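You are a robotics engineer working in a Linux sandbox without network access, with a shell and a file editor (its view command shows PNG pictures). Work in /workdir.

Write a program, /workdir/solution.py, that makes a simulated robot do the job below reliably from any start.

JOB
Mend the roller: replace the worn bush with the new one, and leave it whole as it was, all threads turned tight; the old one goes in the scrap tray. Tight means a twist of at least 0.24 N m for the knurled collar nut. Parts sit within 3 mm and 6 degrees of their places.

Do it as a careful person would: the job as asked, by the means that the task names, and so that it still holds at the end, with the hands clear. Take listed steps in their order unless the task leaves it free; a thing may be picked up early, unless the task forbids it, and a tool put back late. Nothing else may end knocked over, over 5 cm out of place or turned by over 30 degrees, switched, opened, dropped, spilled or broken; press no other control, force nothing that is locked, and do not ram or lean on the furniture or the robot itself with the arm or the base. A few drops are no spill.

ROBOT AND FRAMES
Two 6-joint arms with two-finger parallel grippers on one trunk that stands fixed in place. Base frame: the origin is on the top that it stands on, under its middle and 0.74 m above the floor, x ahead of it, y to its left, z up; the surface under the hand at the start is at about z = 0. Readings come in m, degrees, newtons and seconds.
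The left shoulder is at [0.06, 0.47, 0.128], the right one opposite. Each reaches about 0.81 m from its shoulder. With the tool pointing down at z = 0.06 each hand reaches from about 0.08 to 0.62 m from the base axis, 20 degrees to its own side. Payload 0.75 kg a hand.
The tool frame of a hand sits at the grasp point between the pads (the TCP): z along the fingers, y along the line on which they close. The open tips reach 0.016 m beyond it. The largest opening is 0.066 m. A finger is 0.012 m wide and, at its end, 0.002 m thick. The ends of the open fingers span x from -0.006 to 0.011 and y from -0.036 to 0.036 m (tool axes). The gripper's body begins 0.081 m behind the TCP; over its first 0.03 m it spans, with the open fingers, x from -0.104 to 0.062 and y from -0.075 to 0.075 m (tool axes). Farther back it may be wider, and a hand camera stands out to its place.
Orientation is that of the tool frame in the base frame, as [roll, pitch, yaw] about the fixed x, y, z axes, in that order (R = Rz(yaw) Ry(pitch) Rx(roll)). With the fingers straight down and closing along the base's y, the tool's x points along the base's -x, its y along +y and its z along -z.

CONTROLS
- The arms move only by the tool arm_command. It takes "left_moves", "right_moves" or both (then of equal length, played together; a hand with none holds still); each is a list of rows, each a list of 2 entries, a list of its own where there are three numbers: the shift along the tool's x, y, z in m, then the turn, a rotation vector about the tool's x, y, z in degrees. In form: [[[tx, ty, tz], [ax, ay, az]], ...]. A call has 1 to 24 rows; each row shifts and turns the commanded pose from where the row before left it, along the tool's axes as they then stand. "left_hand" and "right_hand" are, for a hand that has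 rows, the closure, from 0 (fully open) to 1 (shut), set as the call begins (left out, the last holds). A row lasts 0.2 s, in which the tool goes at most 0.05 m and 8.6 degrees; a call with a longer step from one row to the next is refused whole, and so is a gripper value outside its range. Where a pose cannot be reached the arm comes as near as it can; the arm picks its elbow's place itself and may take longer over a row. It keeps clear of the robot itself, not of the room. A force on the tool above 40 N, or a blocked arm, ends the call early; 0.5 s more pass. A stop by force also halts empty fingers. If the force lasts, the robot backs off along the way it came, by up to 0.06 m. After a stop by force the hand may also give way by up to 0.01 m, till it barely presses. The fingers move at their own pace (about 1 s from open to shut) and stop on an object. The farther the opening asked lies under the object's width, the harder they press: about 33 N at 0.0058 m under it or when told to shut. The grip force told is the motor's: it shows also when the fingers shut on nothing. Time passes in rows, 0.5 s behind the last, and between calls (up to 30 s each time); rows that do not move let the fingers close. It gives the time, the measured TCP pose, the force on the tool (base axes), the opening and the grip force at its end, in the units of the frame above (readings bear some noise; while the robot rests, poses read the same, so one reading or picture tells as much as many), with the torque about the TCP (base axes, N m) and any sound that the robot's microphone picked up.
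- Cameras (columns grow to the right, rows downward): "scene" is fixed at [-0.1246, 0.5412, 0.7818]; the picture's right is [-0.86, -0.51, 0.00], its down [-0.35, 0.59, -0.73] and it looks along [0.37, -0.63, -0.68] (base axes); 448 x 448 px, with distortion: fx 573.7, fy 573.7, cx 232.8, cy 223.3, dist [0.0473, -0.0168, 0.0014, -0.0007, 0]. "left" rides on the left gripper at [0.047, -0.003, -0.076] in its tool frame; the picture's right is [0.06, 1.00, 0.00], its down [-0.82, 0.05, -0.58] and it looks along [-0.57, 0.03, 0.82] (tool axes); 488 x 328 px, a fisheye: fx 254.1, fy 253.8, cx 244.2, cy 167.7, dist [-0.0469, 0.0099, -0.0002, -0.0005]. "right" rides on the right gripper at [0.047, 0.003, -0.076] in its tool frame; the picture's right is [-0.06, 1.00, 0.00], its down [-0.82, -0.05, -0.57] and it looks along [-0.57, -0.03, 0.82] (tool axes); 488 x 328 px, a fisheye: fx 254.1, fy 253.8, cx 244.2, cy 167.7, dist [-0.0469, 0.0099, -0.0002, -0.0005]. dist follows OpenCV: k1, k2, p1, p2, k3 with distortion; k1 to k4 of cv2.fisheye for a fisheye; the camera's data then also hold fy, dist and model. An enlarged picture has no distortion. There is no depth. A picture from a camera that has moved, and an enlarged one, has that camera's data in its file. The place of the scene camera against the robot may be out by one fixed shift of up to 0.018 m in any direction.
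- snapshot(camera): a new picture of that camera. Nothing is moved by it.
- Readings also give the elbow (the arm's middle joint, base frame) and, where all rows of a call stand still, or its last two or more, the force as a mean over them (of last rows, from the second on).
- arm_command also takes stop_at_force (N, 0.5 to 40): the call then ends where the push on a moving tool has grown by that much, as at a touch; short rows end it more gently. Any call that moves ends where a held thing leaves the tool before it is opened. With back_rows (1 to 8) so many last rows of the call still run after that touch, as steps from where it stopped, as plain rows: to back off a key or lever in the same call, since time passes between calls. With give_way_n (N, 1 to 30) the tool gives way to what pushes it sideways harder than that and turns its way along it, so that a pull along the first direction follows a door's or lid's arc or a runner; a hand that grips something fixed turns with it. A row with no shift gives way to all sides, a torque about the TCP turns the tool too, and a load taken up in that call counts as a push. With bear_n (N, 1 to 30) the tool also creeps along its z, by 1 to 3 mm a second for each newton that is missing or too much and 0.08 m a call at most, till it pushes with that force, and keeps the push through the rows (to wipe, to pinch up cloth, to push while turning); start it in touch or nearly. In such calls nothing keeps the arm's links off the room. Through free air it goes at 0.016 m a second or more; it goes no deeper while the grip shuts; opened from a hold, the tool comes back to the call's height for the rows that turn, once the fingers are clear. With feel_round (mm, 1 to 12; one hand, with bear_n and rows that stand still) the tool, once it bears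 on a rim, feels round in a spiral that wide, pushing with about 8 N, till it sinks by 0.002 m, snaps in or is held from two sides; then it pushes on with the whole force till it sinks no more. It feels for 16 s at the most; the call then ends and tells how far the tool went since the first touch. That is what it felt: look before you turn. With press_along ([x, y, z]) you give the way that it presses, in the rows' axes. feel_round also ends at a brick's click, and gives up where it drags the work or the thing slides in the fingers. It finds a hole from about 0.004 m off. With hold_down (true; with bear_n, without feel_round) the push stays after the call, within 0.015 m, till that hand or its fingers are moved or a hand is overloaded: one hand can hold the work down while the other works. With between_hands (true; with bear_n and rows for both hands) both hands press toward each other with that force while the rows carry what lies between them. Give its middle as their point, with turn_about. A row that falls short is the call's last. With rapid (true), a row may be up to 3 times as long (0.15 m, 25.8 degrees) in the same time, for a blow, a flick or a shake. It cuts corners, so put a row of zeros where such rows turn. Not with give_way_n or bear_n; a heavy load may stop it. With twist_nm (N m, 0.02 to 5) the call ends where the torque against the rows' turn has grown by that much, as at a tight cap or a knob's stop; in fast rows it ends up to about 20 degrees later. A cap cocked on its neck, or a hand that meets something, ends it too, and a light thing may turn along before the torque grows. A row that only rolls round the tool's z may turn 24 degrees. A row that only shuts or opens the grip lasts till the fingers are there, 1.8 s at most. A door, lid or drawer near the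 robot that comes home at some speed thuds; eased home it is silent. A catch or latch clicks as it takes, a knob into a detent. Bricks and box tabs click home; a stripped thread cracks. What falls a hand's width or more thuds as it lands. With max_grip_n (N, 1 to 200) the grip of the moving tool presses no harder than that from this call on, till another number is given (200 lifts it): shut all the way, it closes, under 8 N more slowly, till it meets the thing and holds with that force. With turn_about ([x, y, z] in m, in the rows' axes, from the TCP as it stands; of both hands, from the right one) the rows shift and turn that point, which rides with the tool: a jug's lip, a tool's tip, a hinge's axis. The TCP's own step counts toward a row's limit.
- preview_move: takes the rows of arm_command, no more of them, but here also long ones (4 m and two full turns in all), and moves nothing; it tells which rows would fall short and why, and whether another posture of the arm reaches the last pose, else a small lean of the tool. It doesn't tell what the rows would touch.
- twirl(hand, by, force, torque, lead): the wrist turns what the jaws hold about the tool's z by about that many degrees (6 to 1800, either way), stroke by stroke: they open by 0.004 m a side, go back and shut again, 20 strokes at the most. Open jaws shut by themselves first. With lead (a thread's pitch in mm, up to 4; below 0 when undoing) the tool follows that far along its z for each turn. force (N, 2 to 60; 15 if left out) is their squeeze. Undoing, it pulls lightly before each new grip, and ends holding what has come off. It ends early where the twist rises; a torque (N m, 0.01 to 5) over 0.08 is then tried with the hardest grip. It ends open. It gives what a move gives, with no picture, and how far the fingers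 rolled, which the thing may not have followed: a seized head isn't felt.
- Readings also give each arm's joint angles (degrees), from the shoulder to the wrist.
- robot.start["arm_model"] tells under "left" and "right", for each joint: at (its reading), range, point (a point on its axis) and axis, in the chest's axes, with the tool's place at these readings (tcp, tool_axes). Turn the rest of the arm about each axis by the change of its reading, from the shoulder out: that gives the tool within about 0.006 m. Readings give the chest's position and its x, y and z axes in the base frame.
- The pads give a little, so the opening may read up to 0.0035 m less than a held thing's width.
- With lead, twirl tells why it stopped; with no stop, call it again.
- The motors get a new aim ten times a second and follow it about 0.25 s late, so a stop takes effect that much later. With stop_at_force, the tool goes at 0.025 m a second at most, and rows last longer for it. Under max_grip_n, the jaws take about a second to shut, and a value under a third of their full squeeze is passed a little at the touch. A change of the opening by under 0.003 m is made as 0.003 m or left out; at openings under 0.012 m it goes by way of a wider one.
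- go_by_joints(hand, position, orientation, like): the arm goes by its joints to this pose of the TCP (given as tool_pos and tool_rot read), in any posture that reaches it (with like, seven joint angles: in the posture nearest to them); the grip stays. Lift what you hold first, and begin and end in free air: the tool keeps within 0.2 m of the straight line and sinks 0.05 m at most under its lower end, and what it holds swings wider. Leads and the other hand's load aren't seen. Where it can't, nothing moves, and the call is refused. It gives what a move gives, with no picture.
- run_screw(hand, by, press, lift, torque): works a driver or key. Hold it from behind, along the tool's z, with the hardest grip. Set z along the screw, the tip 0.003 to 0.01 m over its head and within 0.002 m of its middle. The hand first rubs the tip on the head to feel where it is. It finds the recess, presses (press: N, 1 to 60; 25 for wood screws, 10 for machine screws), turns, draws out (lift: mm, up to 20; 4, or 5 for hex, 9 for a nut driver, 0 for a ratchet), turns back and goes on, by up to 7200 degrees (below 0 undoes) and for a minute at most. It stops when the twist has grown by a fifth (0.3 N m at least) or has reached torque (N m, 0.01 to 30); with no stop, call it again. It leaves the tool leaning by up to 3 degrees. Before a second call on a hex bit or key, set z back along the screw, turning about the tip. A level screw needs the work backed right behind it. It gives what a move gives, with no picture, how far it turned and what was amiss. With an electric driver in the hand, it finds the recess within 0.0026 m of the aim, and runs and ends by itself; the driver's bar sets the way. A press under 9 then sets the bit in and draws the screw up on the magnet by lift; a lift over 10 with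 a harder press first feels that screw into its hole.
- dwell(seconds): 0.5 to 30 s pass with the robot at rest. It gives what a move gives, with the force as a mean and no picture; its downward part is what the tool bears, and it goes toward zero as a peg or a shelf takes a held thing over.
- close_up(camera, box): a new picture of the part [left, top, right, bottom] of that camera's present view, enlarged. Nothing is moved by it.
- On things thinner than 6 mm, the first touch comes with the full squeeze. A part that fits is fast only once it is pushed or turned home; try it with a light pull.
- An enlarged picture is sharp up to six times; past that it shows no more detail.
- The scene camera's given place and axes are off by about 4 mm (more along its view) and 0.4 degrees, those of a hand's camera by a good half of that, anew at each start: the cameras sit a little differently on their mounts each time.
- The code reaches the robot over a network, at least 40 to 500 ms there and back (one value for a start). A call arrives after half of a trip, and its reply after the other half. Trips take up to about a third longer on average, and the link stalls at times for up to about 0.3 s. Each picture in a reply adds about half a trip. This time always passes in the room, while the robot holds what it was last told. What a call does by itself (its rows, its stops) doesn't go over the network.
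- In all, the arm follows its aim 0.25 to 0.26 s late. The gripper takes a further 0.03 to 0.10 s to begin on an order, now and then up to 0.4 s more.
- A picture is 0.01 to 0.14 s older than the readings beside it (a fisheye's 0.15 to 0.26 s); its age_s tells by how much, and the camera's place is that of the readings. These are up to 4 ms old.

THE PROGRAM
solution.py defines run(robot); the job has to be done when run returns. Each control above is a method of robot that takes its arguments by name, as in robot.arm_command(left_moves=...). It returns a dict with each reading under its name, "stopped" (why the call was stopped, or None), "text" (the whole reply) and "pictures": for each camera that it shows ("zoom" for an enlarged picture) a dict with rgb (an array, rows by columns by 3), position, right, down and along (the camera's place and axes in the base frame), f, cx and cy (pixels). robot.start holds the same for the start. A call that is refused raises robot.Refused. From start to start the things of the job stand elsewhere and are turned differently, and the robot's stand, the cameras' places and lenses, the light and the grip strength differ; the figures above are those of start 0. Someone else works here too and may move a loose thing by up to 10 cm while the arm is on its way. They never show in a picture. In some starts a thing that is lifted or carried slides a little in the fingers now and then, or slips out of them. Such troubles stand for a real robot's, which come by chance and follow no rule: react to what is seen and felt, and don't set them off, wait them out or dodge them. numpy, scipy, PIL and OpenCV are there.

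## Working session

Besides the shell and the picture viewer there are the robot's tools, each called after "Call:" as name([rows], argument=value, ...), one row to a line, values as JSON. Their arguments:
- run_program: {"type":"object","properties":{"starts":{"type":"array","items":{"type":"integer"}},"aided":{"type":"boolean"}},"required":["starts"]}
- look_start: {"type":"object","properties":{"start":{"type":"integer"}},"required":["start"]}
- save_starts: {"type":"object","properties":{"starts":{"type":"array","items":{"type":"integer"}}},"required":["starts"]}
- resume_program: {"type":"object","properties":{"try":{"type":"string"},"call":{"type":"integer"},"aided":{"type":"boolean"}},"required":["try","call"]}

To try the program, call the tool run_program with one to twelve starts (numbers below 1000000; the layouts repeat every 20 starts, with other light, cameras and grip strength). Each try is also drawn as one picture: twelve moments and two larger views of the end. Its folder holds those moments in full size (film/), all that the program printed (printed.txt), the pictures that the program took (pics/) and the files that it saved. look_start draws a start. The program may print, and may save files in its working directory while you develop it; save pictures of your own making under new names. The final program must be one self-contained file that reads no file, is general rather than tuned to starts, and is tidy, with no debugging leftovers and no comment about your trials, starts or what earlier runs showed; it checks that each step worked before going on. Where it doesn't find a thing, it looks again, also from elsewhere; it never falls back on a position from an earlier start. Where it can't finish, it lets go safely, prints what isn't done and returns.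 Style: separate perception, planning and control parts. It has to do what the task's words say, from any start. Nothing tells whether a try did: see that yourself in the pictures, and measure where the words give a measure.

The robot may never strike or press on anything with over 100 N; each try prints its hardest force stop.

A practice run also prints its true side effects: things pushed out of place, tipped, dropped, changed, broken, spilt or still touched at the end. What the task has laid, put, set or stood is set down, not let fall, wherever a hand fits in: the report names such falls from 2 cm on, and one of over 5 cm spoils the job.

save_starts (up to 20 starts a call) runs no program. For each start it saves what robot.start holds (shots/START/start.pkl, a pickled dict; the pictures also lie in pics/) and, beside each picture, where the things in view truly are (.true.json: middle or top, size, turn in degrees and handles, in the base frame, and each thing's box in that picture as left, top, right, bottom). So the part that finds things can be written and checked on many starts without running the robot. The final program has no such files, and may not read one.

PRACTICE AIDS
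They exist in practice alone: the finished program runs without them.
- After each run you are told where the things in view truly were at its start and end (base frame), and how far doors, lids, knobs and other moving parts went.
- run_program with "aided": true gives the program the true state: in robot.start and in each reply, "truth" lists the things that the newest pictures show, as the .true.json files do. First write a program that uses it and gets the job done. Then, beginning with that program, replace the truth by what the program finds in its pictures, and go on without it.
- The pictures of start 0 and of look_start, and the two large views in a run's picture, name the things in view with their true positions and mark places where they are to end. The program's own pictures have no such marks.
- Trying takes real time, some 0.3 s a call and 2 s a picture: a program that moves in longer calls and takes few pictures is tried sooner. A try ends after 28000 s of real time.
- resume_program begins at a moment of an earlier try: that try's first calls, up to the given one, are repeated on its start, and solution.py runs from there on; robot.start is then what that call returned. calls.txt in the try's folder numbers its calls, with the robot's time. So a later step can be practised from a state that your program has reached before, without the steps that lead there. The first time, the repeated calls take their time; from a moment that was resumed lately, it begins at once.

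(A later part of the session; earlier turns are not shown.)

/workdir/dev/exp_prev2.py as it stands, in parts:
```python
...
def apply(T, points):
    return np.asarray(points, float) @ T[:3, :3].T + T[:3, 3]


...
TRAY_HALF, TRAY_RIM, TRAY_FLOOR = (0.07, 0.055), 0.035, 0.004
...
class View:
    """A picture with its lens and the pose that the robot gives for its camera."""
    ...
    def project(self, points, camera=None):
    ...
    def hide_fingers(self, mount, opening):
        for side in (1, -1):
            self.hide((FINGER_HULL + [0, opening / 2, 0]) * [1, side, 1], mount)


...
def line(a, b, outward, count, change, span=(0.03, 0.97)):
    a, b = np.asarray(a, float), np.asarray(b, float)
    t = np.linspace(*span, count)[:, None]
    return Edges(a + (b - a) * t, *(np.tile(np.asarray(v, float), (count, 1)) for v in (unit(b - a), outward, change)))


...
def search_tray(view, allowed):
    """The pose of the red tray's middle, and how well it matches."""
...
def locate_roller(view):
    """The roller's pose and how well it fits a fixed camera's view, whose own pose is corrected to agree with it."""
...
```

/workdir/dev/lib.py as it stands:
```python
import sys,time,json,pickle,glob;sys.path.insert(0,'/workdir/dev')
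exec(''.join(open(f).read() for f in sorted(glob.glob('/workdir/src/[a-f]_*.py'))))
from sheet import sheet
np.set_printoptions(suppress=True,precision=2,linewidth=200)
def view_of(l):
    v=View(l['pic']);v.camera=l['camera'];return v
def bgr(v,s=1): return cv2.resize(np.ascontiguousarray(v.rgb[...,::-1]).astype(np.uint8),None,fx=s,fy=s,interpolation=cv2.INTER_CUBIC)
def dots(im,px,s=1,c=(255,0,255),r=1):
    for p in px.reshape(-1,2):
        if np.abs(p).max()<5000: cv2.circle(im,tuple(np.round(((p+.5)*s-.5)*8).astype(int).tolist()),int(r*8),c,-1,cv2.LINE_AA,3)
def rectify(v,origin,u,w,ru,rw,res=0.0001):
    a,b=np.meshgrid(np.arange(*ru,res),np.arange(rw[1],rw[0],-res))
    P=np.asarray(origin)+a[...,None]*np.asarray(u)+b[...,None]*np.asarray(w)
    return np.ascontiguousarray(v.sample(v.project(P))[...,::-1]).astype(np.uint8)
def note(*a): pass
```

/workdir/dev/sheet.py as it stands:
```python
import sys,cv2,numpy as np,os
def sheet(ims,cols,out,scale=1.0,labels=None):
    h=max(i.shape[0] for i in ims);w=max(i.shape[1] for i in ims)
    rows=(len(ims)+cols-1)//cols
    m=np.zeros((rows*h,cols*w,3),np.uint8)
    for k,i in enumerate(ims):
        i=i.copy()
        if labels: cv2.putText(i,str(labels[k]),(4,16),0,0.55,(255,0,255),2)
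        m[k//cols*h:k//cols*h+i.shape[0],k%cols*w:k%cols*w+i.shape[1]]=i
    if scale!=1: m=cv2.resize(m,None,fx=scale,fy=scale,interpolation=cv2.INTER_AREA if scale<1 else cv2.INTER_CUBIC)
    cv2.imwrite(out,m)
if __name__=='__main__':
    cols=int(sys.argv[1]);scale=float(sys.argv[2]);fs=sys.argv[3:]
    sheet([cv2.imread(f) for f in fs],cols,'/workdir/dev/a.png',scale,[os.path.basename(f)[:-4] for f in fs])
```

View /workdir/runs/025_start3/film.png

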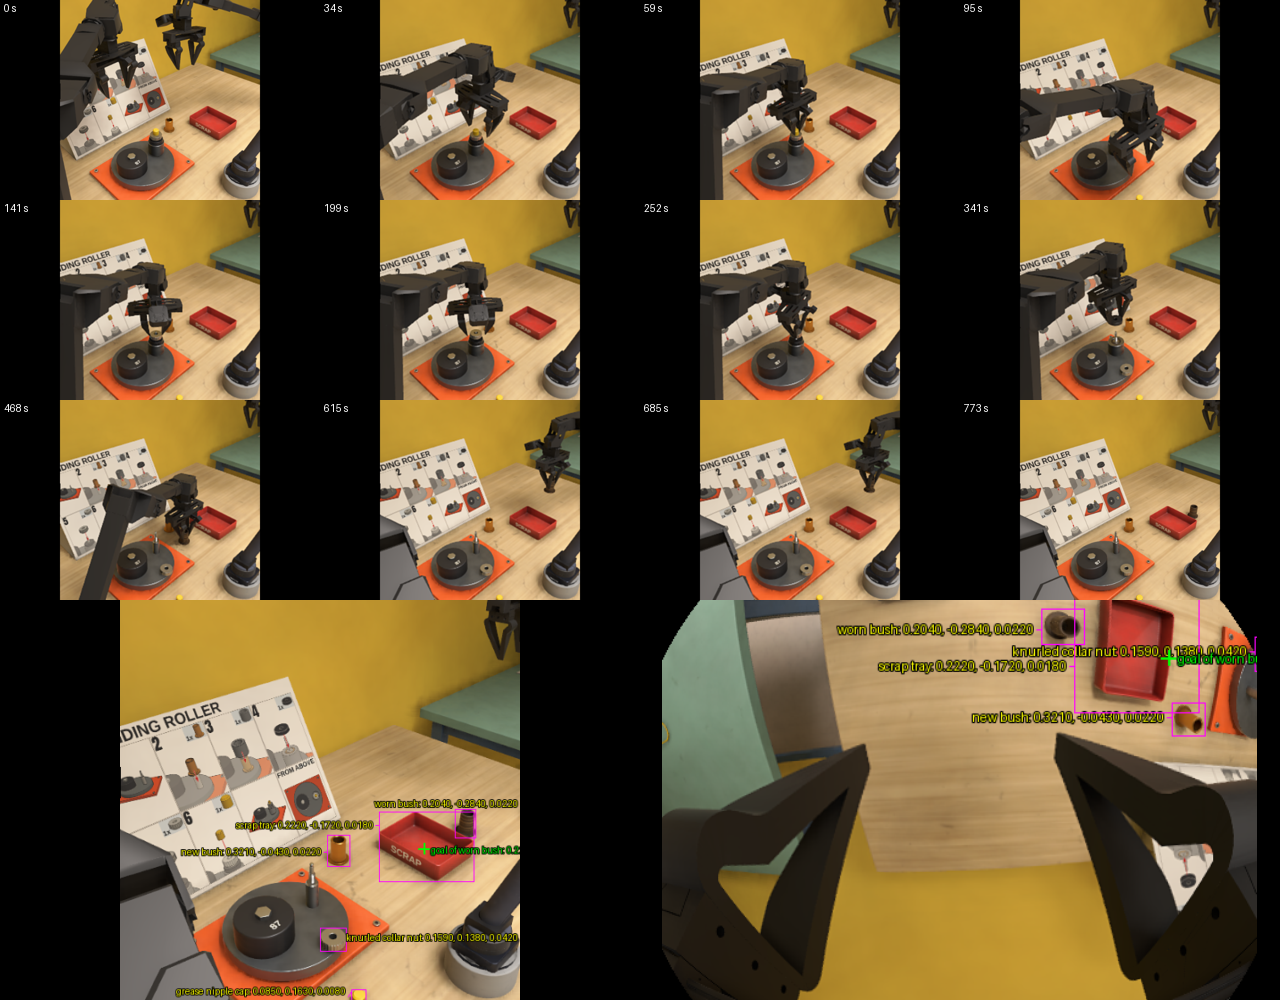

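```bash
cd /workdir && cat > dev/tr.py <<'E'
from lib import *
LOG,_=pickle.load(open('/workdir/runs/025_start3/log.pkl','rb'))
ims=[]
for i in (60,61):
    l=LOG[i];v=view_of(l);v.hide_fingers(l['tool']@l['eye'] if 0 else l['eye'],l['opening'])
    T,s=search_tray(v,True);print(T[:3,3],s)
    im=bgr(v,1.5)
    c=np.array([[x*TRAY_HALF[0],y*TRAY_HALF[1],TRAY_RIM] for x in np.linspace(-1,1,15) for y in np.linspace(-1,1,15) if abs(x)==1 or abs(y)==1])
    dots(im,v.project(apply(T,c)),1.5,(0,255,0),1.5);ims.append(im)
cv2.imwrite('a.png',np.hstack(ims))
E
cd dev && python3 tr.py
```

```text
[ 0.23 -0.18  0.  ] 0.7628654837608337
[ 0.21 -0.18  0.  ] 0.8573088645935059
```

View /workdir/dev/a.png

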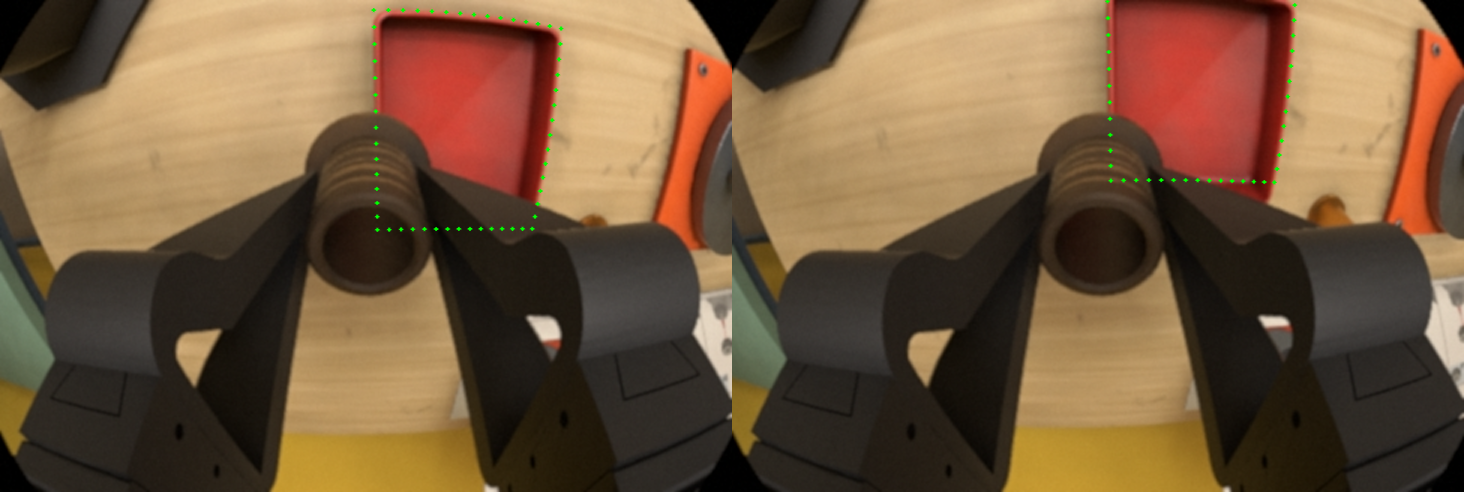

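```bash
cd /workdir && grep -v "^  push\|^  held" runs/025_start5/notes.txt | sed -n '/SLIP worn/,$p' | cut -c1-150 | head -40; echo; grep -v "^  push\|^  held" runs/025_start4/notes.txt | sed -n '/SLIP steel/,$p' | cut -c1-150 | grep -v "  look" | head -60
```

```text
SLIP worn bush near [297.7 120.7 198.6] truth [([0.302, 0.068, 0.022], 116)]
find worn bush call 228
  look 40 left t 479.9 fix [-0.1 -0.   0. ] 0.79 133 at [ -0.7  -1.8 152.8] 0
  height worn bush [295.6 150.4  50.5] 0.16
  look 41 left t 483.1 fix [0.1 0.2 0.2] 0.82 133 at [  1.9 -29.9 171. ] 0
  search worn bush (array([353.2,  81.4,  32.4]), array([-0.3,  0.9, -0.1])) 0.48
pick_up left worn bush call 232
  look 42 left t 498.6 fix [-0.9 -0.3  0.6] 0.8 95 at [ 49.  -46.6  91. ] -70
  spot worn bush (array([339.9,  75.1,  32.2]), array([-0.3,  0.9, -0.1])) 0.36
  search worn bush (array([316.6,  69.8,  32.5]), array([-0.2,  1. , -0.1])) 0.48
pick_up left worn bush call 234
  look 43 left t 508.9 fix [-0.2 -0.1 -0. ] 0.77 88 at [ 15.4 -56.1  90.1] -78
  spot worn bush (array([314.7,  69.4,  32.2]), array([-0.2,  1. , -0.1])) 0.46
TROUBLE the fingers missed the worn bush
recover  call 243
pick_up left worn bush call 249
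  look 44 left t 543.8 fix [ 0.   0.1 -0. ] 0.8 91 at [ 16.  -55.1  85.7] -79
  spot worn bush (array([326.2,  70.6,  32.2]), array([-0.2,  1. , -0.1])) 0.45
TROUBLE the fingers missed the worn bush
recover  call 259
pick_up left worn bush call 265
  look 45 left t 590.8 fix [ 0.3 -0.4  0.3] 0.7 105 at [ 25.8 -48.9  89.9] 100
  spot worn bush (array([335.6,  70.1,  32.1]), array([-0.2,  1. , -0.1])) 0.22
  search worn bush (array([346.4,  57.2,  20.4]), array([-0.8,  0.5, -0.1])) 0.47
pick_up left worn bush call 268
  look 46 left t 617.0 fix [-0.3 -0.3  0.5] 0.82 53 at [ 29.2 -81.7  76.7] -32
  spot worn bush (array([346.7,  43.3,  20.5]), array([-0.9,  0.5, -0.1])) 0.21
  search worn bush (array([ 554.6, -244.3,   20.6]), array([ 0.7,  0.6, -0.1])) 0.57
pick_up right worn bush call 273
  look 47 right t 634.7 fix [ 9.9 -4.7 -1.2] 0.67 63 at [ -12.5 -229.9  289.5] 47
  look 48 right t 641.1 fix [-5.7  4.4  1.6] 0.89 80 at [-121.  -138.7  240.3] -60
  look 49 right t 645.9 fix [ 1.1 -0.6  0.5] 0.77 64 at [ -15.4 -171.2  220.5] 0
  look 50 right t 651.7 fix [-0.1 -3.4 -0.5] 0.8 128 at [-126.9 -114.5  189.7] 90
  look 51 right t 663.5 fix [0. 0. 0.] 0.0 0 at [ 269.4 -381.4   70.9] 41
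  spot worn bush (array([ 566.4, -256.8,   20.6]), array([ 0.7,  0.7, -0.1])) 0.01
  search worn bush (array([ 568.8, -196. ,   20.4]), array([ 0.9,  0.3, -0.1])) 0.1
find worn bush call 288
  look 52 right t 668.6 fix [0. 0. 0.] 0.0 0 at [ 252.  -424.4  172.8] 0
  search worn bush (array([ 550.8, -563.6,   20.2]), array([-1. ,  0. , -0.1])) 0.38
  look 53 right t 680.5 fix [ 1.9 -1.4  0.6] 0.5 77 at [ 201.1 -441.6  169. ] 110

SLIP steel sleeve near [ 88.2 203.8 169.7] truth [([0.065, 0.192, 0.024], 90)]
find steel sleeve call 243
  height steel sleeve [190.7 148.3  37. ] 0.28
  search steel sleeve (array([691.5, 322.7,  24.5]), array([-0.2,  1. ,  0. ])) 0.52
take_off worn bush call 247
set_down left right [130.  30.   0.] call 257
  bare [130.  30.   0.] seen 1.00 other 0.00
  touch -0.6
  spot worn bush [130.   27.7  -0.2] 0.79
pick_up right worn bush call 271
  spot worn bush [130.6  24.8   0.3] 0.77
scrap right call 284
tray (array([ 211. , -207.3,    0. ]), 87) 0.85
  touch -1.0
  spot worn bush [ 210.5 -199.8    3.7] 0.75
pick_up left new bush call 297
  spot new bush [207.7  14.7  -0.1] 0.78
put_on new bush call 308
  entered [0.2 0.1 1.1] [-0.1 -0.  -0.1] [ 1.8 -0.3 -0.5]
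  seat [0.3 0.2 0.2] [-0.3 -0.4 -0.1] [-1.4  4.4 10.8]
  height new bush [190.7 148.3  38.5] 0.63
pick_up left steel sleeve call 326
  ! 329 arm_command ['stopped in row 9 (left hand): the force on the tool passed its limit at 47 N (the readings are from after the stop); the command
TROUBLE the left arm was stopped: stopped in row 9 (left hand): the force on the tool passed its limit at 47 N (the readings are from after the stop);
recover  call 329
pick_up left steel sleeve call 336
  ! 338 arm_command ['stopped in row 9 (left hand): the force on the tool passed its limit at 51 N (the readings are from after the stop); the command
TROUBLE the left arm was stopped: stopped in row 9 (left hand): the force on the tool passed its limit at 51 N (the readings are from after the stop);
recover  call 338
pick_up left steel sleeve call 344
  ! 346 arm_command ['stopped in row 9 (left hand): the force on the tool passed its limit at 47 N (the readings are from after the stop); the command
TROUBLE the left arm was stopped: stopped in row 9 (left hand): the force on the tool passed its limit at 47 N (the readings are from after the stop);
recover  call 346
pick_up left steel sleeve call 353
  ! 355 arm_command ['stopped in row 9 (left hand): the force on the tool passed its limit at 40 N (the readings are from after the stop); the command
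TROUBLE the left arm was stopped: stopped in row 9 (left hand): the force on the tool passed its limit at 40 N (the readings are from after the stop);
recover  call 355
pick_up left steel sleeve call 361
  ! 363 arm_command ['stopped in row 9 (left hand): the force on the tool passed its limit at 40 N (the readings are from after the stop); the command
TROUBLE the left arm was stopped: stopped in row 9 (left hand): the force on the tool passed its limit at 40 N (the readings are from after the stop);
recover  call 363
pick_up left steel sleeve call 370
  ! 372 arm_command ['stopped in row 9 (left hand): the force on the tool passed its limit at 40 N (the readings are from after the stop); the command
TROUBLE the left arm was stopped: stopped in row 9 (left hand): the force on the tool passed its limit at 40 N (the readings are from after the stop);
recover  call 372
pick_up left steel sleeve call 379
  ! 381 arm_command ['stopped in row 9 (left hand): the force on the tool passed its limit at 50 N (the readings are from after the stop); the command
TROUBLE the left arm was stopped: stopped in row 9 (left hand): the force on the tool passed its limit at 50 N (the readings are from after the stop);
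recover  call 381
pick_up left steel sleeve call 387
  ! 389 arm_command ['stopped in row 9 (left hand): the force on the tool passed its limit at 40 N (the readings are from after the stop); the command
TROUBLE the left arm was stopped: stopped in row 9 (left hand): the force on the tool passed its limit at 40 N (the readings are from after the stop);
recover  call 389
pick_up left steel sleeve call 396
  ! 398 arm_command ['stopped in row 9 (left hand): the force on the tool passed its limit at 51 N (the readings are from after the stop); the command
TROUBLE the left arm was stopped: stopped in row 9 (left hand): the force on the tool passed its limit at 51 N (the readings are from after the stop);
recover  call 398
pick_up left steel sleeve call 405
  ! 407 arm_command ['stopped in row 9 (left hand): the force on the tool passed its limit at 40 N (the readings are from after the stop); the command
TROUBLE the left arm was stopped: stopped in row 9 (left hand): the force on the tool passed its limit at 40 N (the readings are from after the stop);
```

View /workdir/runs/025_start4/film.png

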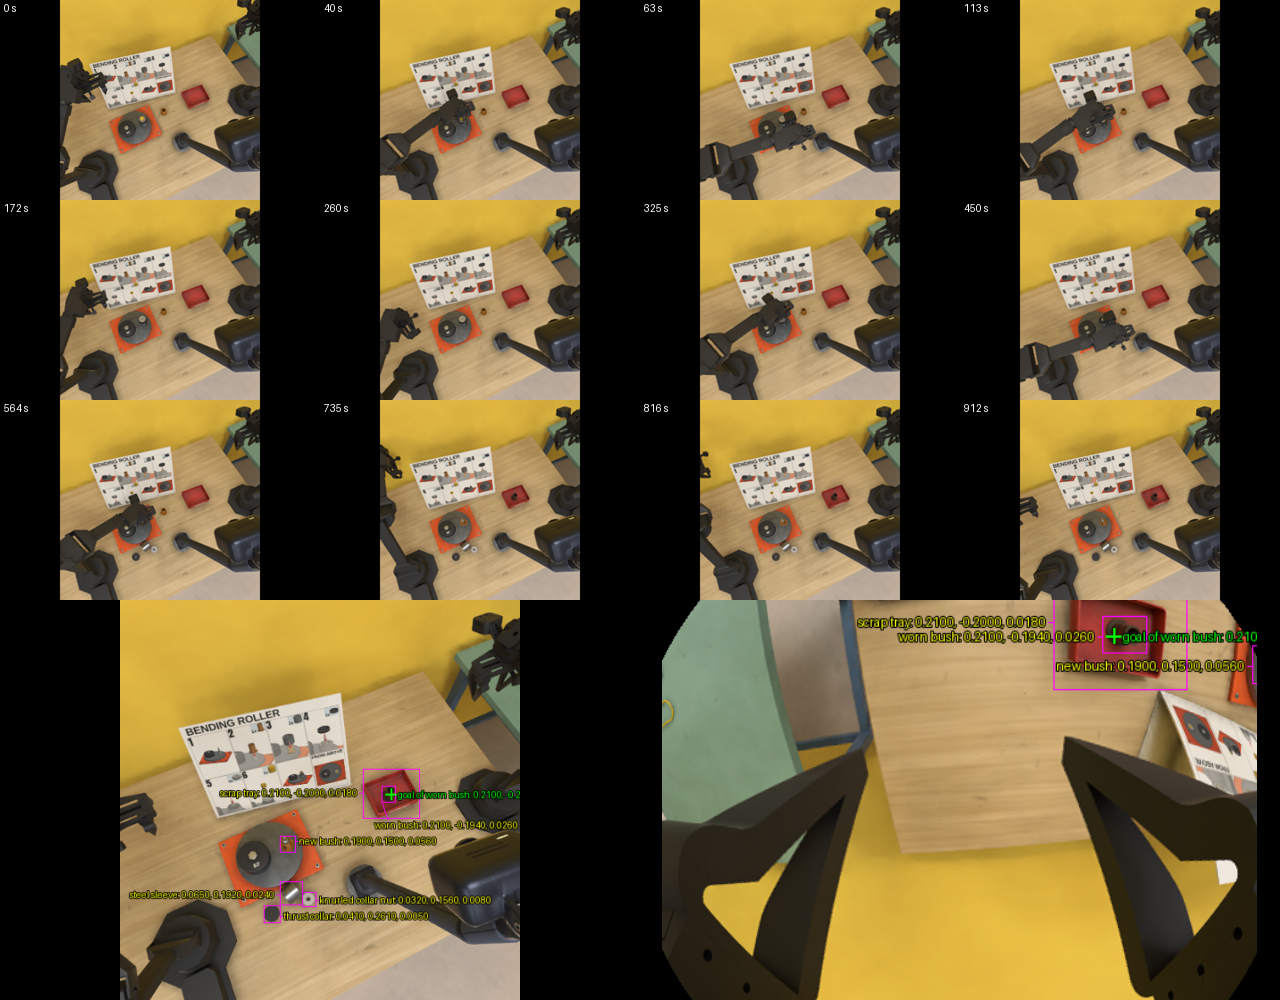

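```bash
cd /workdir/dev && cat > tb.py <<'E'
from lib import *
ims=[]
for n in (0,2,4,7,10,13,16,19):
    st=pickle.load(open(f'/workdir/shots/{n}/start.pkl','rb'));v=View(st['pictures']['scene'])
    R,sh=locate_roller(v)
    im=rectify(v,R[:3,3],-R[:3,1],R[:3,0],(-.8,.9),(-.6,.6),0.004)
    for k in np.arange(-.8,.9,.1):
        cv2.line(im,(int((k+.8)/.004),0),(int((k+.8)/.004),300),(255,255,255) if abs(k)<.01 else (90,90,90),1)
    for k in np.arange(-.6,.6,.1):
        cv2.line(im,(0,int((k+.6)/.004)),(430,int((k+.6)/.004)),(255,255,255) if abs(k)<.01 else (90,90,90),1)
    ims.append(im)
cv2.imwrite('a.png',np.vstack([np.hstack(ims[i:i+2]) for i in range(0,8,2)]))
E
python3 tb.py
```

```text
(no output)
```

View /workdir/dev/a.png

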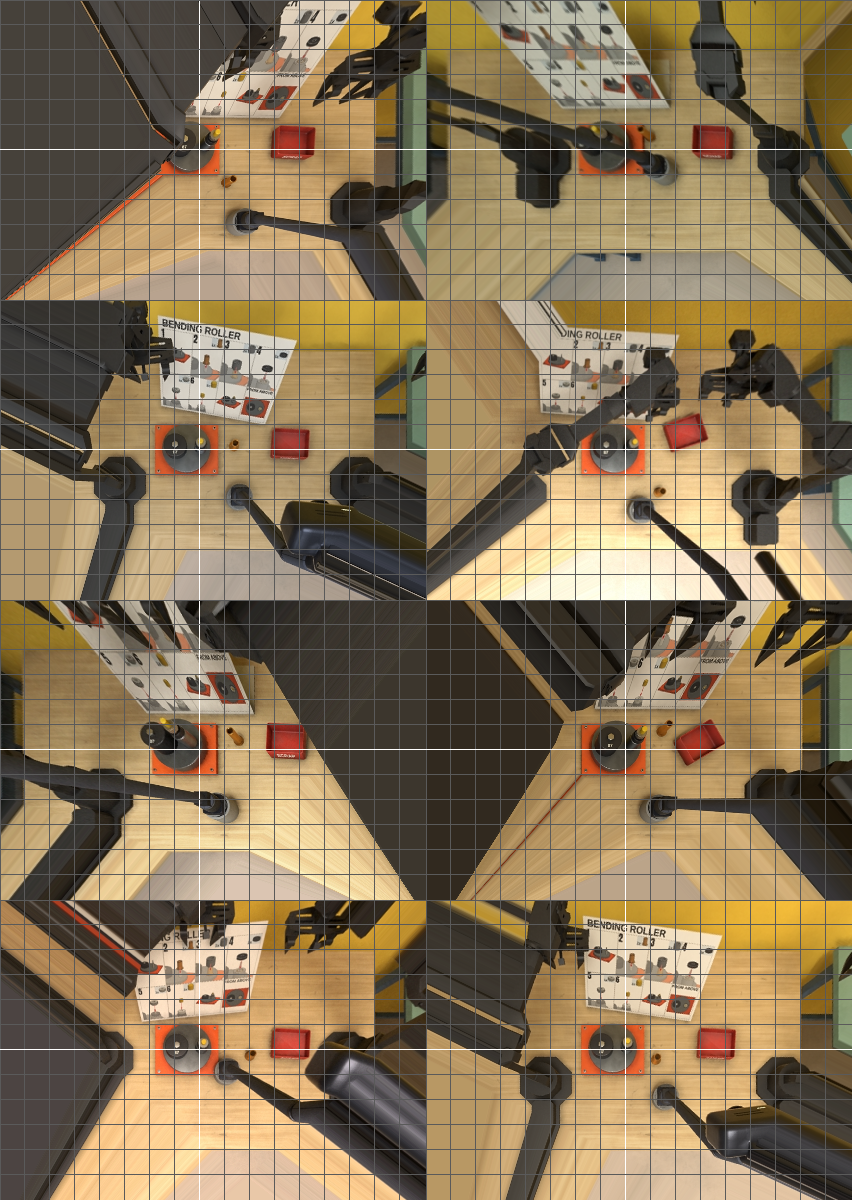

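```bash
cd /workdir && grep -v "^  look" runs/025_start2/notes.txt | sed -n '/SLIP new/,/^pick_up left thrust/p' | cut -c1-150 | head -70
```

```text
SLIP new bush near [133.5 103.2 171.6] truth [([0.127, 0.082, 0.034], 0)]
find new bush call 263
  height new bush [102.6 160.6  50. ] 0.16
  search new bush [139.   91.8  11.8] 0.71
pick_up left new bush call 267
  spot new bush [138.7  92.   12.3] 0.76
put_on new bush call 276
  held new bush [ 0.1 -0.2 33.5] [0.1 0. ] 0.73 0.0266
  held new bush [ 0.3 -0.3 33.4] [-0.2  0.2] 0.77 0.0266
  entered [0.  0.  0.5] [0.  0.  0.1] [-0.4 -1.1 -1.2]
  push depth 1.9 lag 2.0 moved 6.1 F 5.7 give 3.9
  push depth 3.9 lag 4.0 moved -0.0 F -0.1 give 3.9
  seat [ 0.4 -0.1  0.1] [-0.5 -0.1  0.1] [-0.7  2.  -1.2]
  height new bush [102.6 160.6  35.5] 0.6
pick_up left steel sleeve call 296
  spot steel sleeve [-137.9  244.5    0.3] 0.77
put_on steel sleeve call 307
  held steel sleeve [-1.  -0.4 31. ] [0.1 0.2] 0.77 0.0482
  held steel sleeve [-1.  -0.3 31.1] [0.2 0.1] 0.78 0.0482
  entered [-2.1 -1.4  1.4] [-0.4  0.  -0.2] [-0.2 -1.8 -0.5]
  push depth 2.0 lag 2.0 moved 7.2 F 0.9 give 3.9
  push depth 3.9 lag 2.7 moved 1.3 F -1.2 give 3.9
  push depth 5.9 lag 1.6 moved 3.0 F -1.1 give 3.9
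  push depth 7.9 lag 2.1 moved 1.5 F 1.3 give 3.9
  push depth 9.9 lag 1.6 moved 2.5 F 0.0 give 3.9
  push depth 11.8 lag 2.6 moved 0.9 F -0.5 give 3.9
  push depth 13.8 lag 2.9 moved 1.7 F 3.7 give 3.9
TROUBLE the steel sleeve finds nothing to stand on
recover  call 327
put_on steel sleeve call 330
  held steel sleeve [-5.3 -0.2 19.8] [1.8 0.2] 0.77 0.0476
  held steel sleeve [-5.4 -0.2 19.8] [1.8 0.2] 0.81 0.0476
  entered [ 0.3 -2.2  6.5] [-0.8 -0.1 -0.1] [ 1.   3.1 13.8]
  held steel sleeve [-5.9 -0.3 18.9] [ 3.4 -0.4] 0.79 0.0476
  entered [ 0.2 -1.9  7. ] [-0.9 -0.1  0.3] [0.5 0.1 9.3]
  held steel sleeve [-6.5 -0.1 18.3] [ 7.7 -0.5] 0.79 0.0476
  entered [ 0.8 -3.7  7.2] [-0.9 -0.1  0.2] [0.8 2.2 9.3]
  held steel sleeve [-6.7 -0.1 17.9] [ 8.9 -0.8] 0.8 0.0476
  entered [0.4 0.5 1.6] [-0.3  0.1  0. ] [-1.4 -1.3 -2.2]
  push depth 2.0 lag 1.8 moved 6.1 F 5.2 give 4.0
  push depth 4.0 lag 3.7 moved 0.1 F 14.8 give 4.0
  seat [ 0.3 -0.3 -0.2] [-0.  0. -0.] [-0.2  4.5 12.9]
  height steel sleeve [102.6 160.6  39. ] 0.67
pick_up left thrust collar call 372
```

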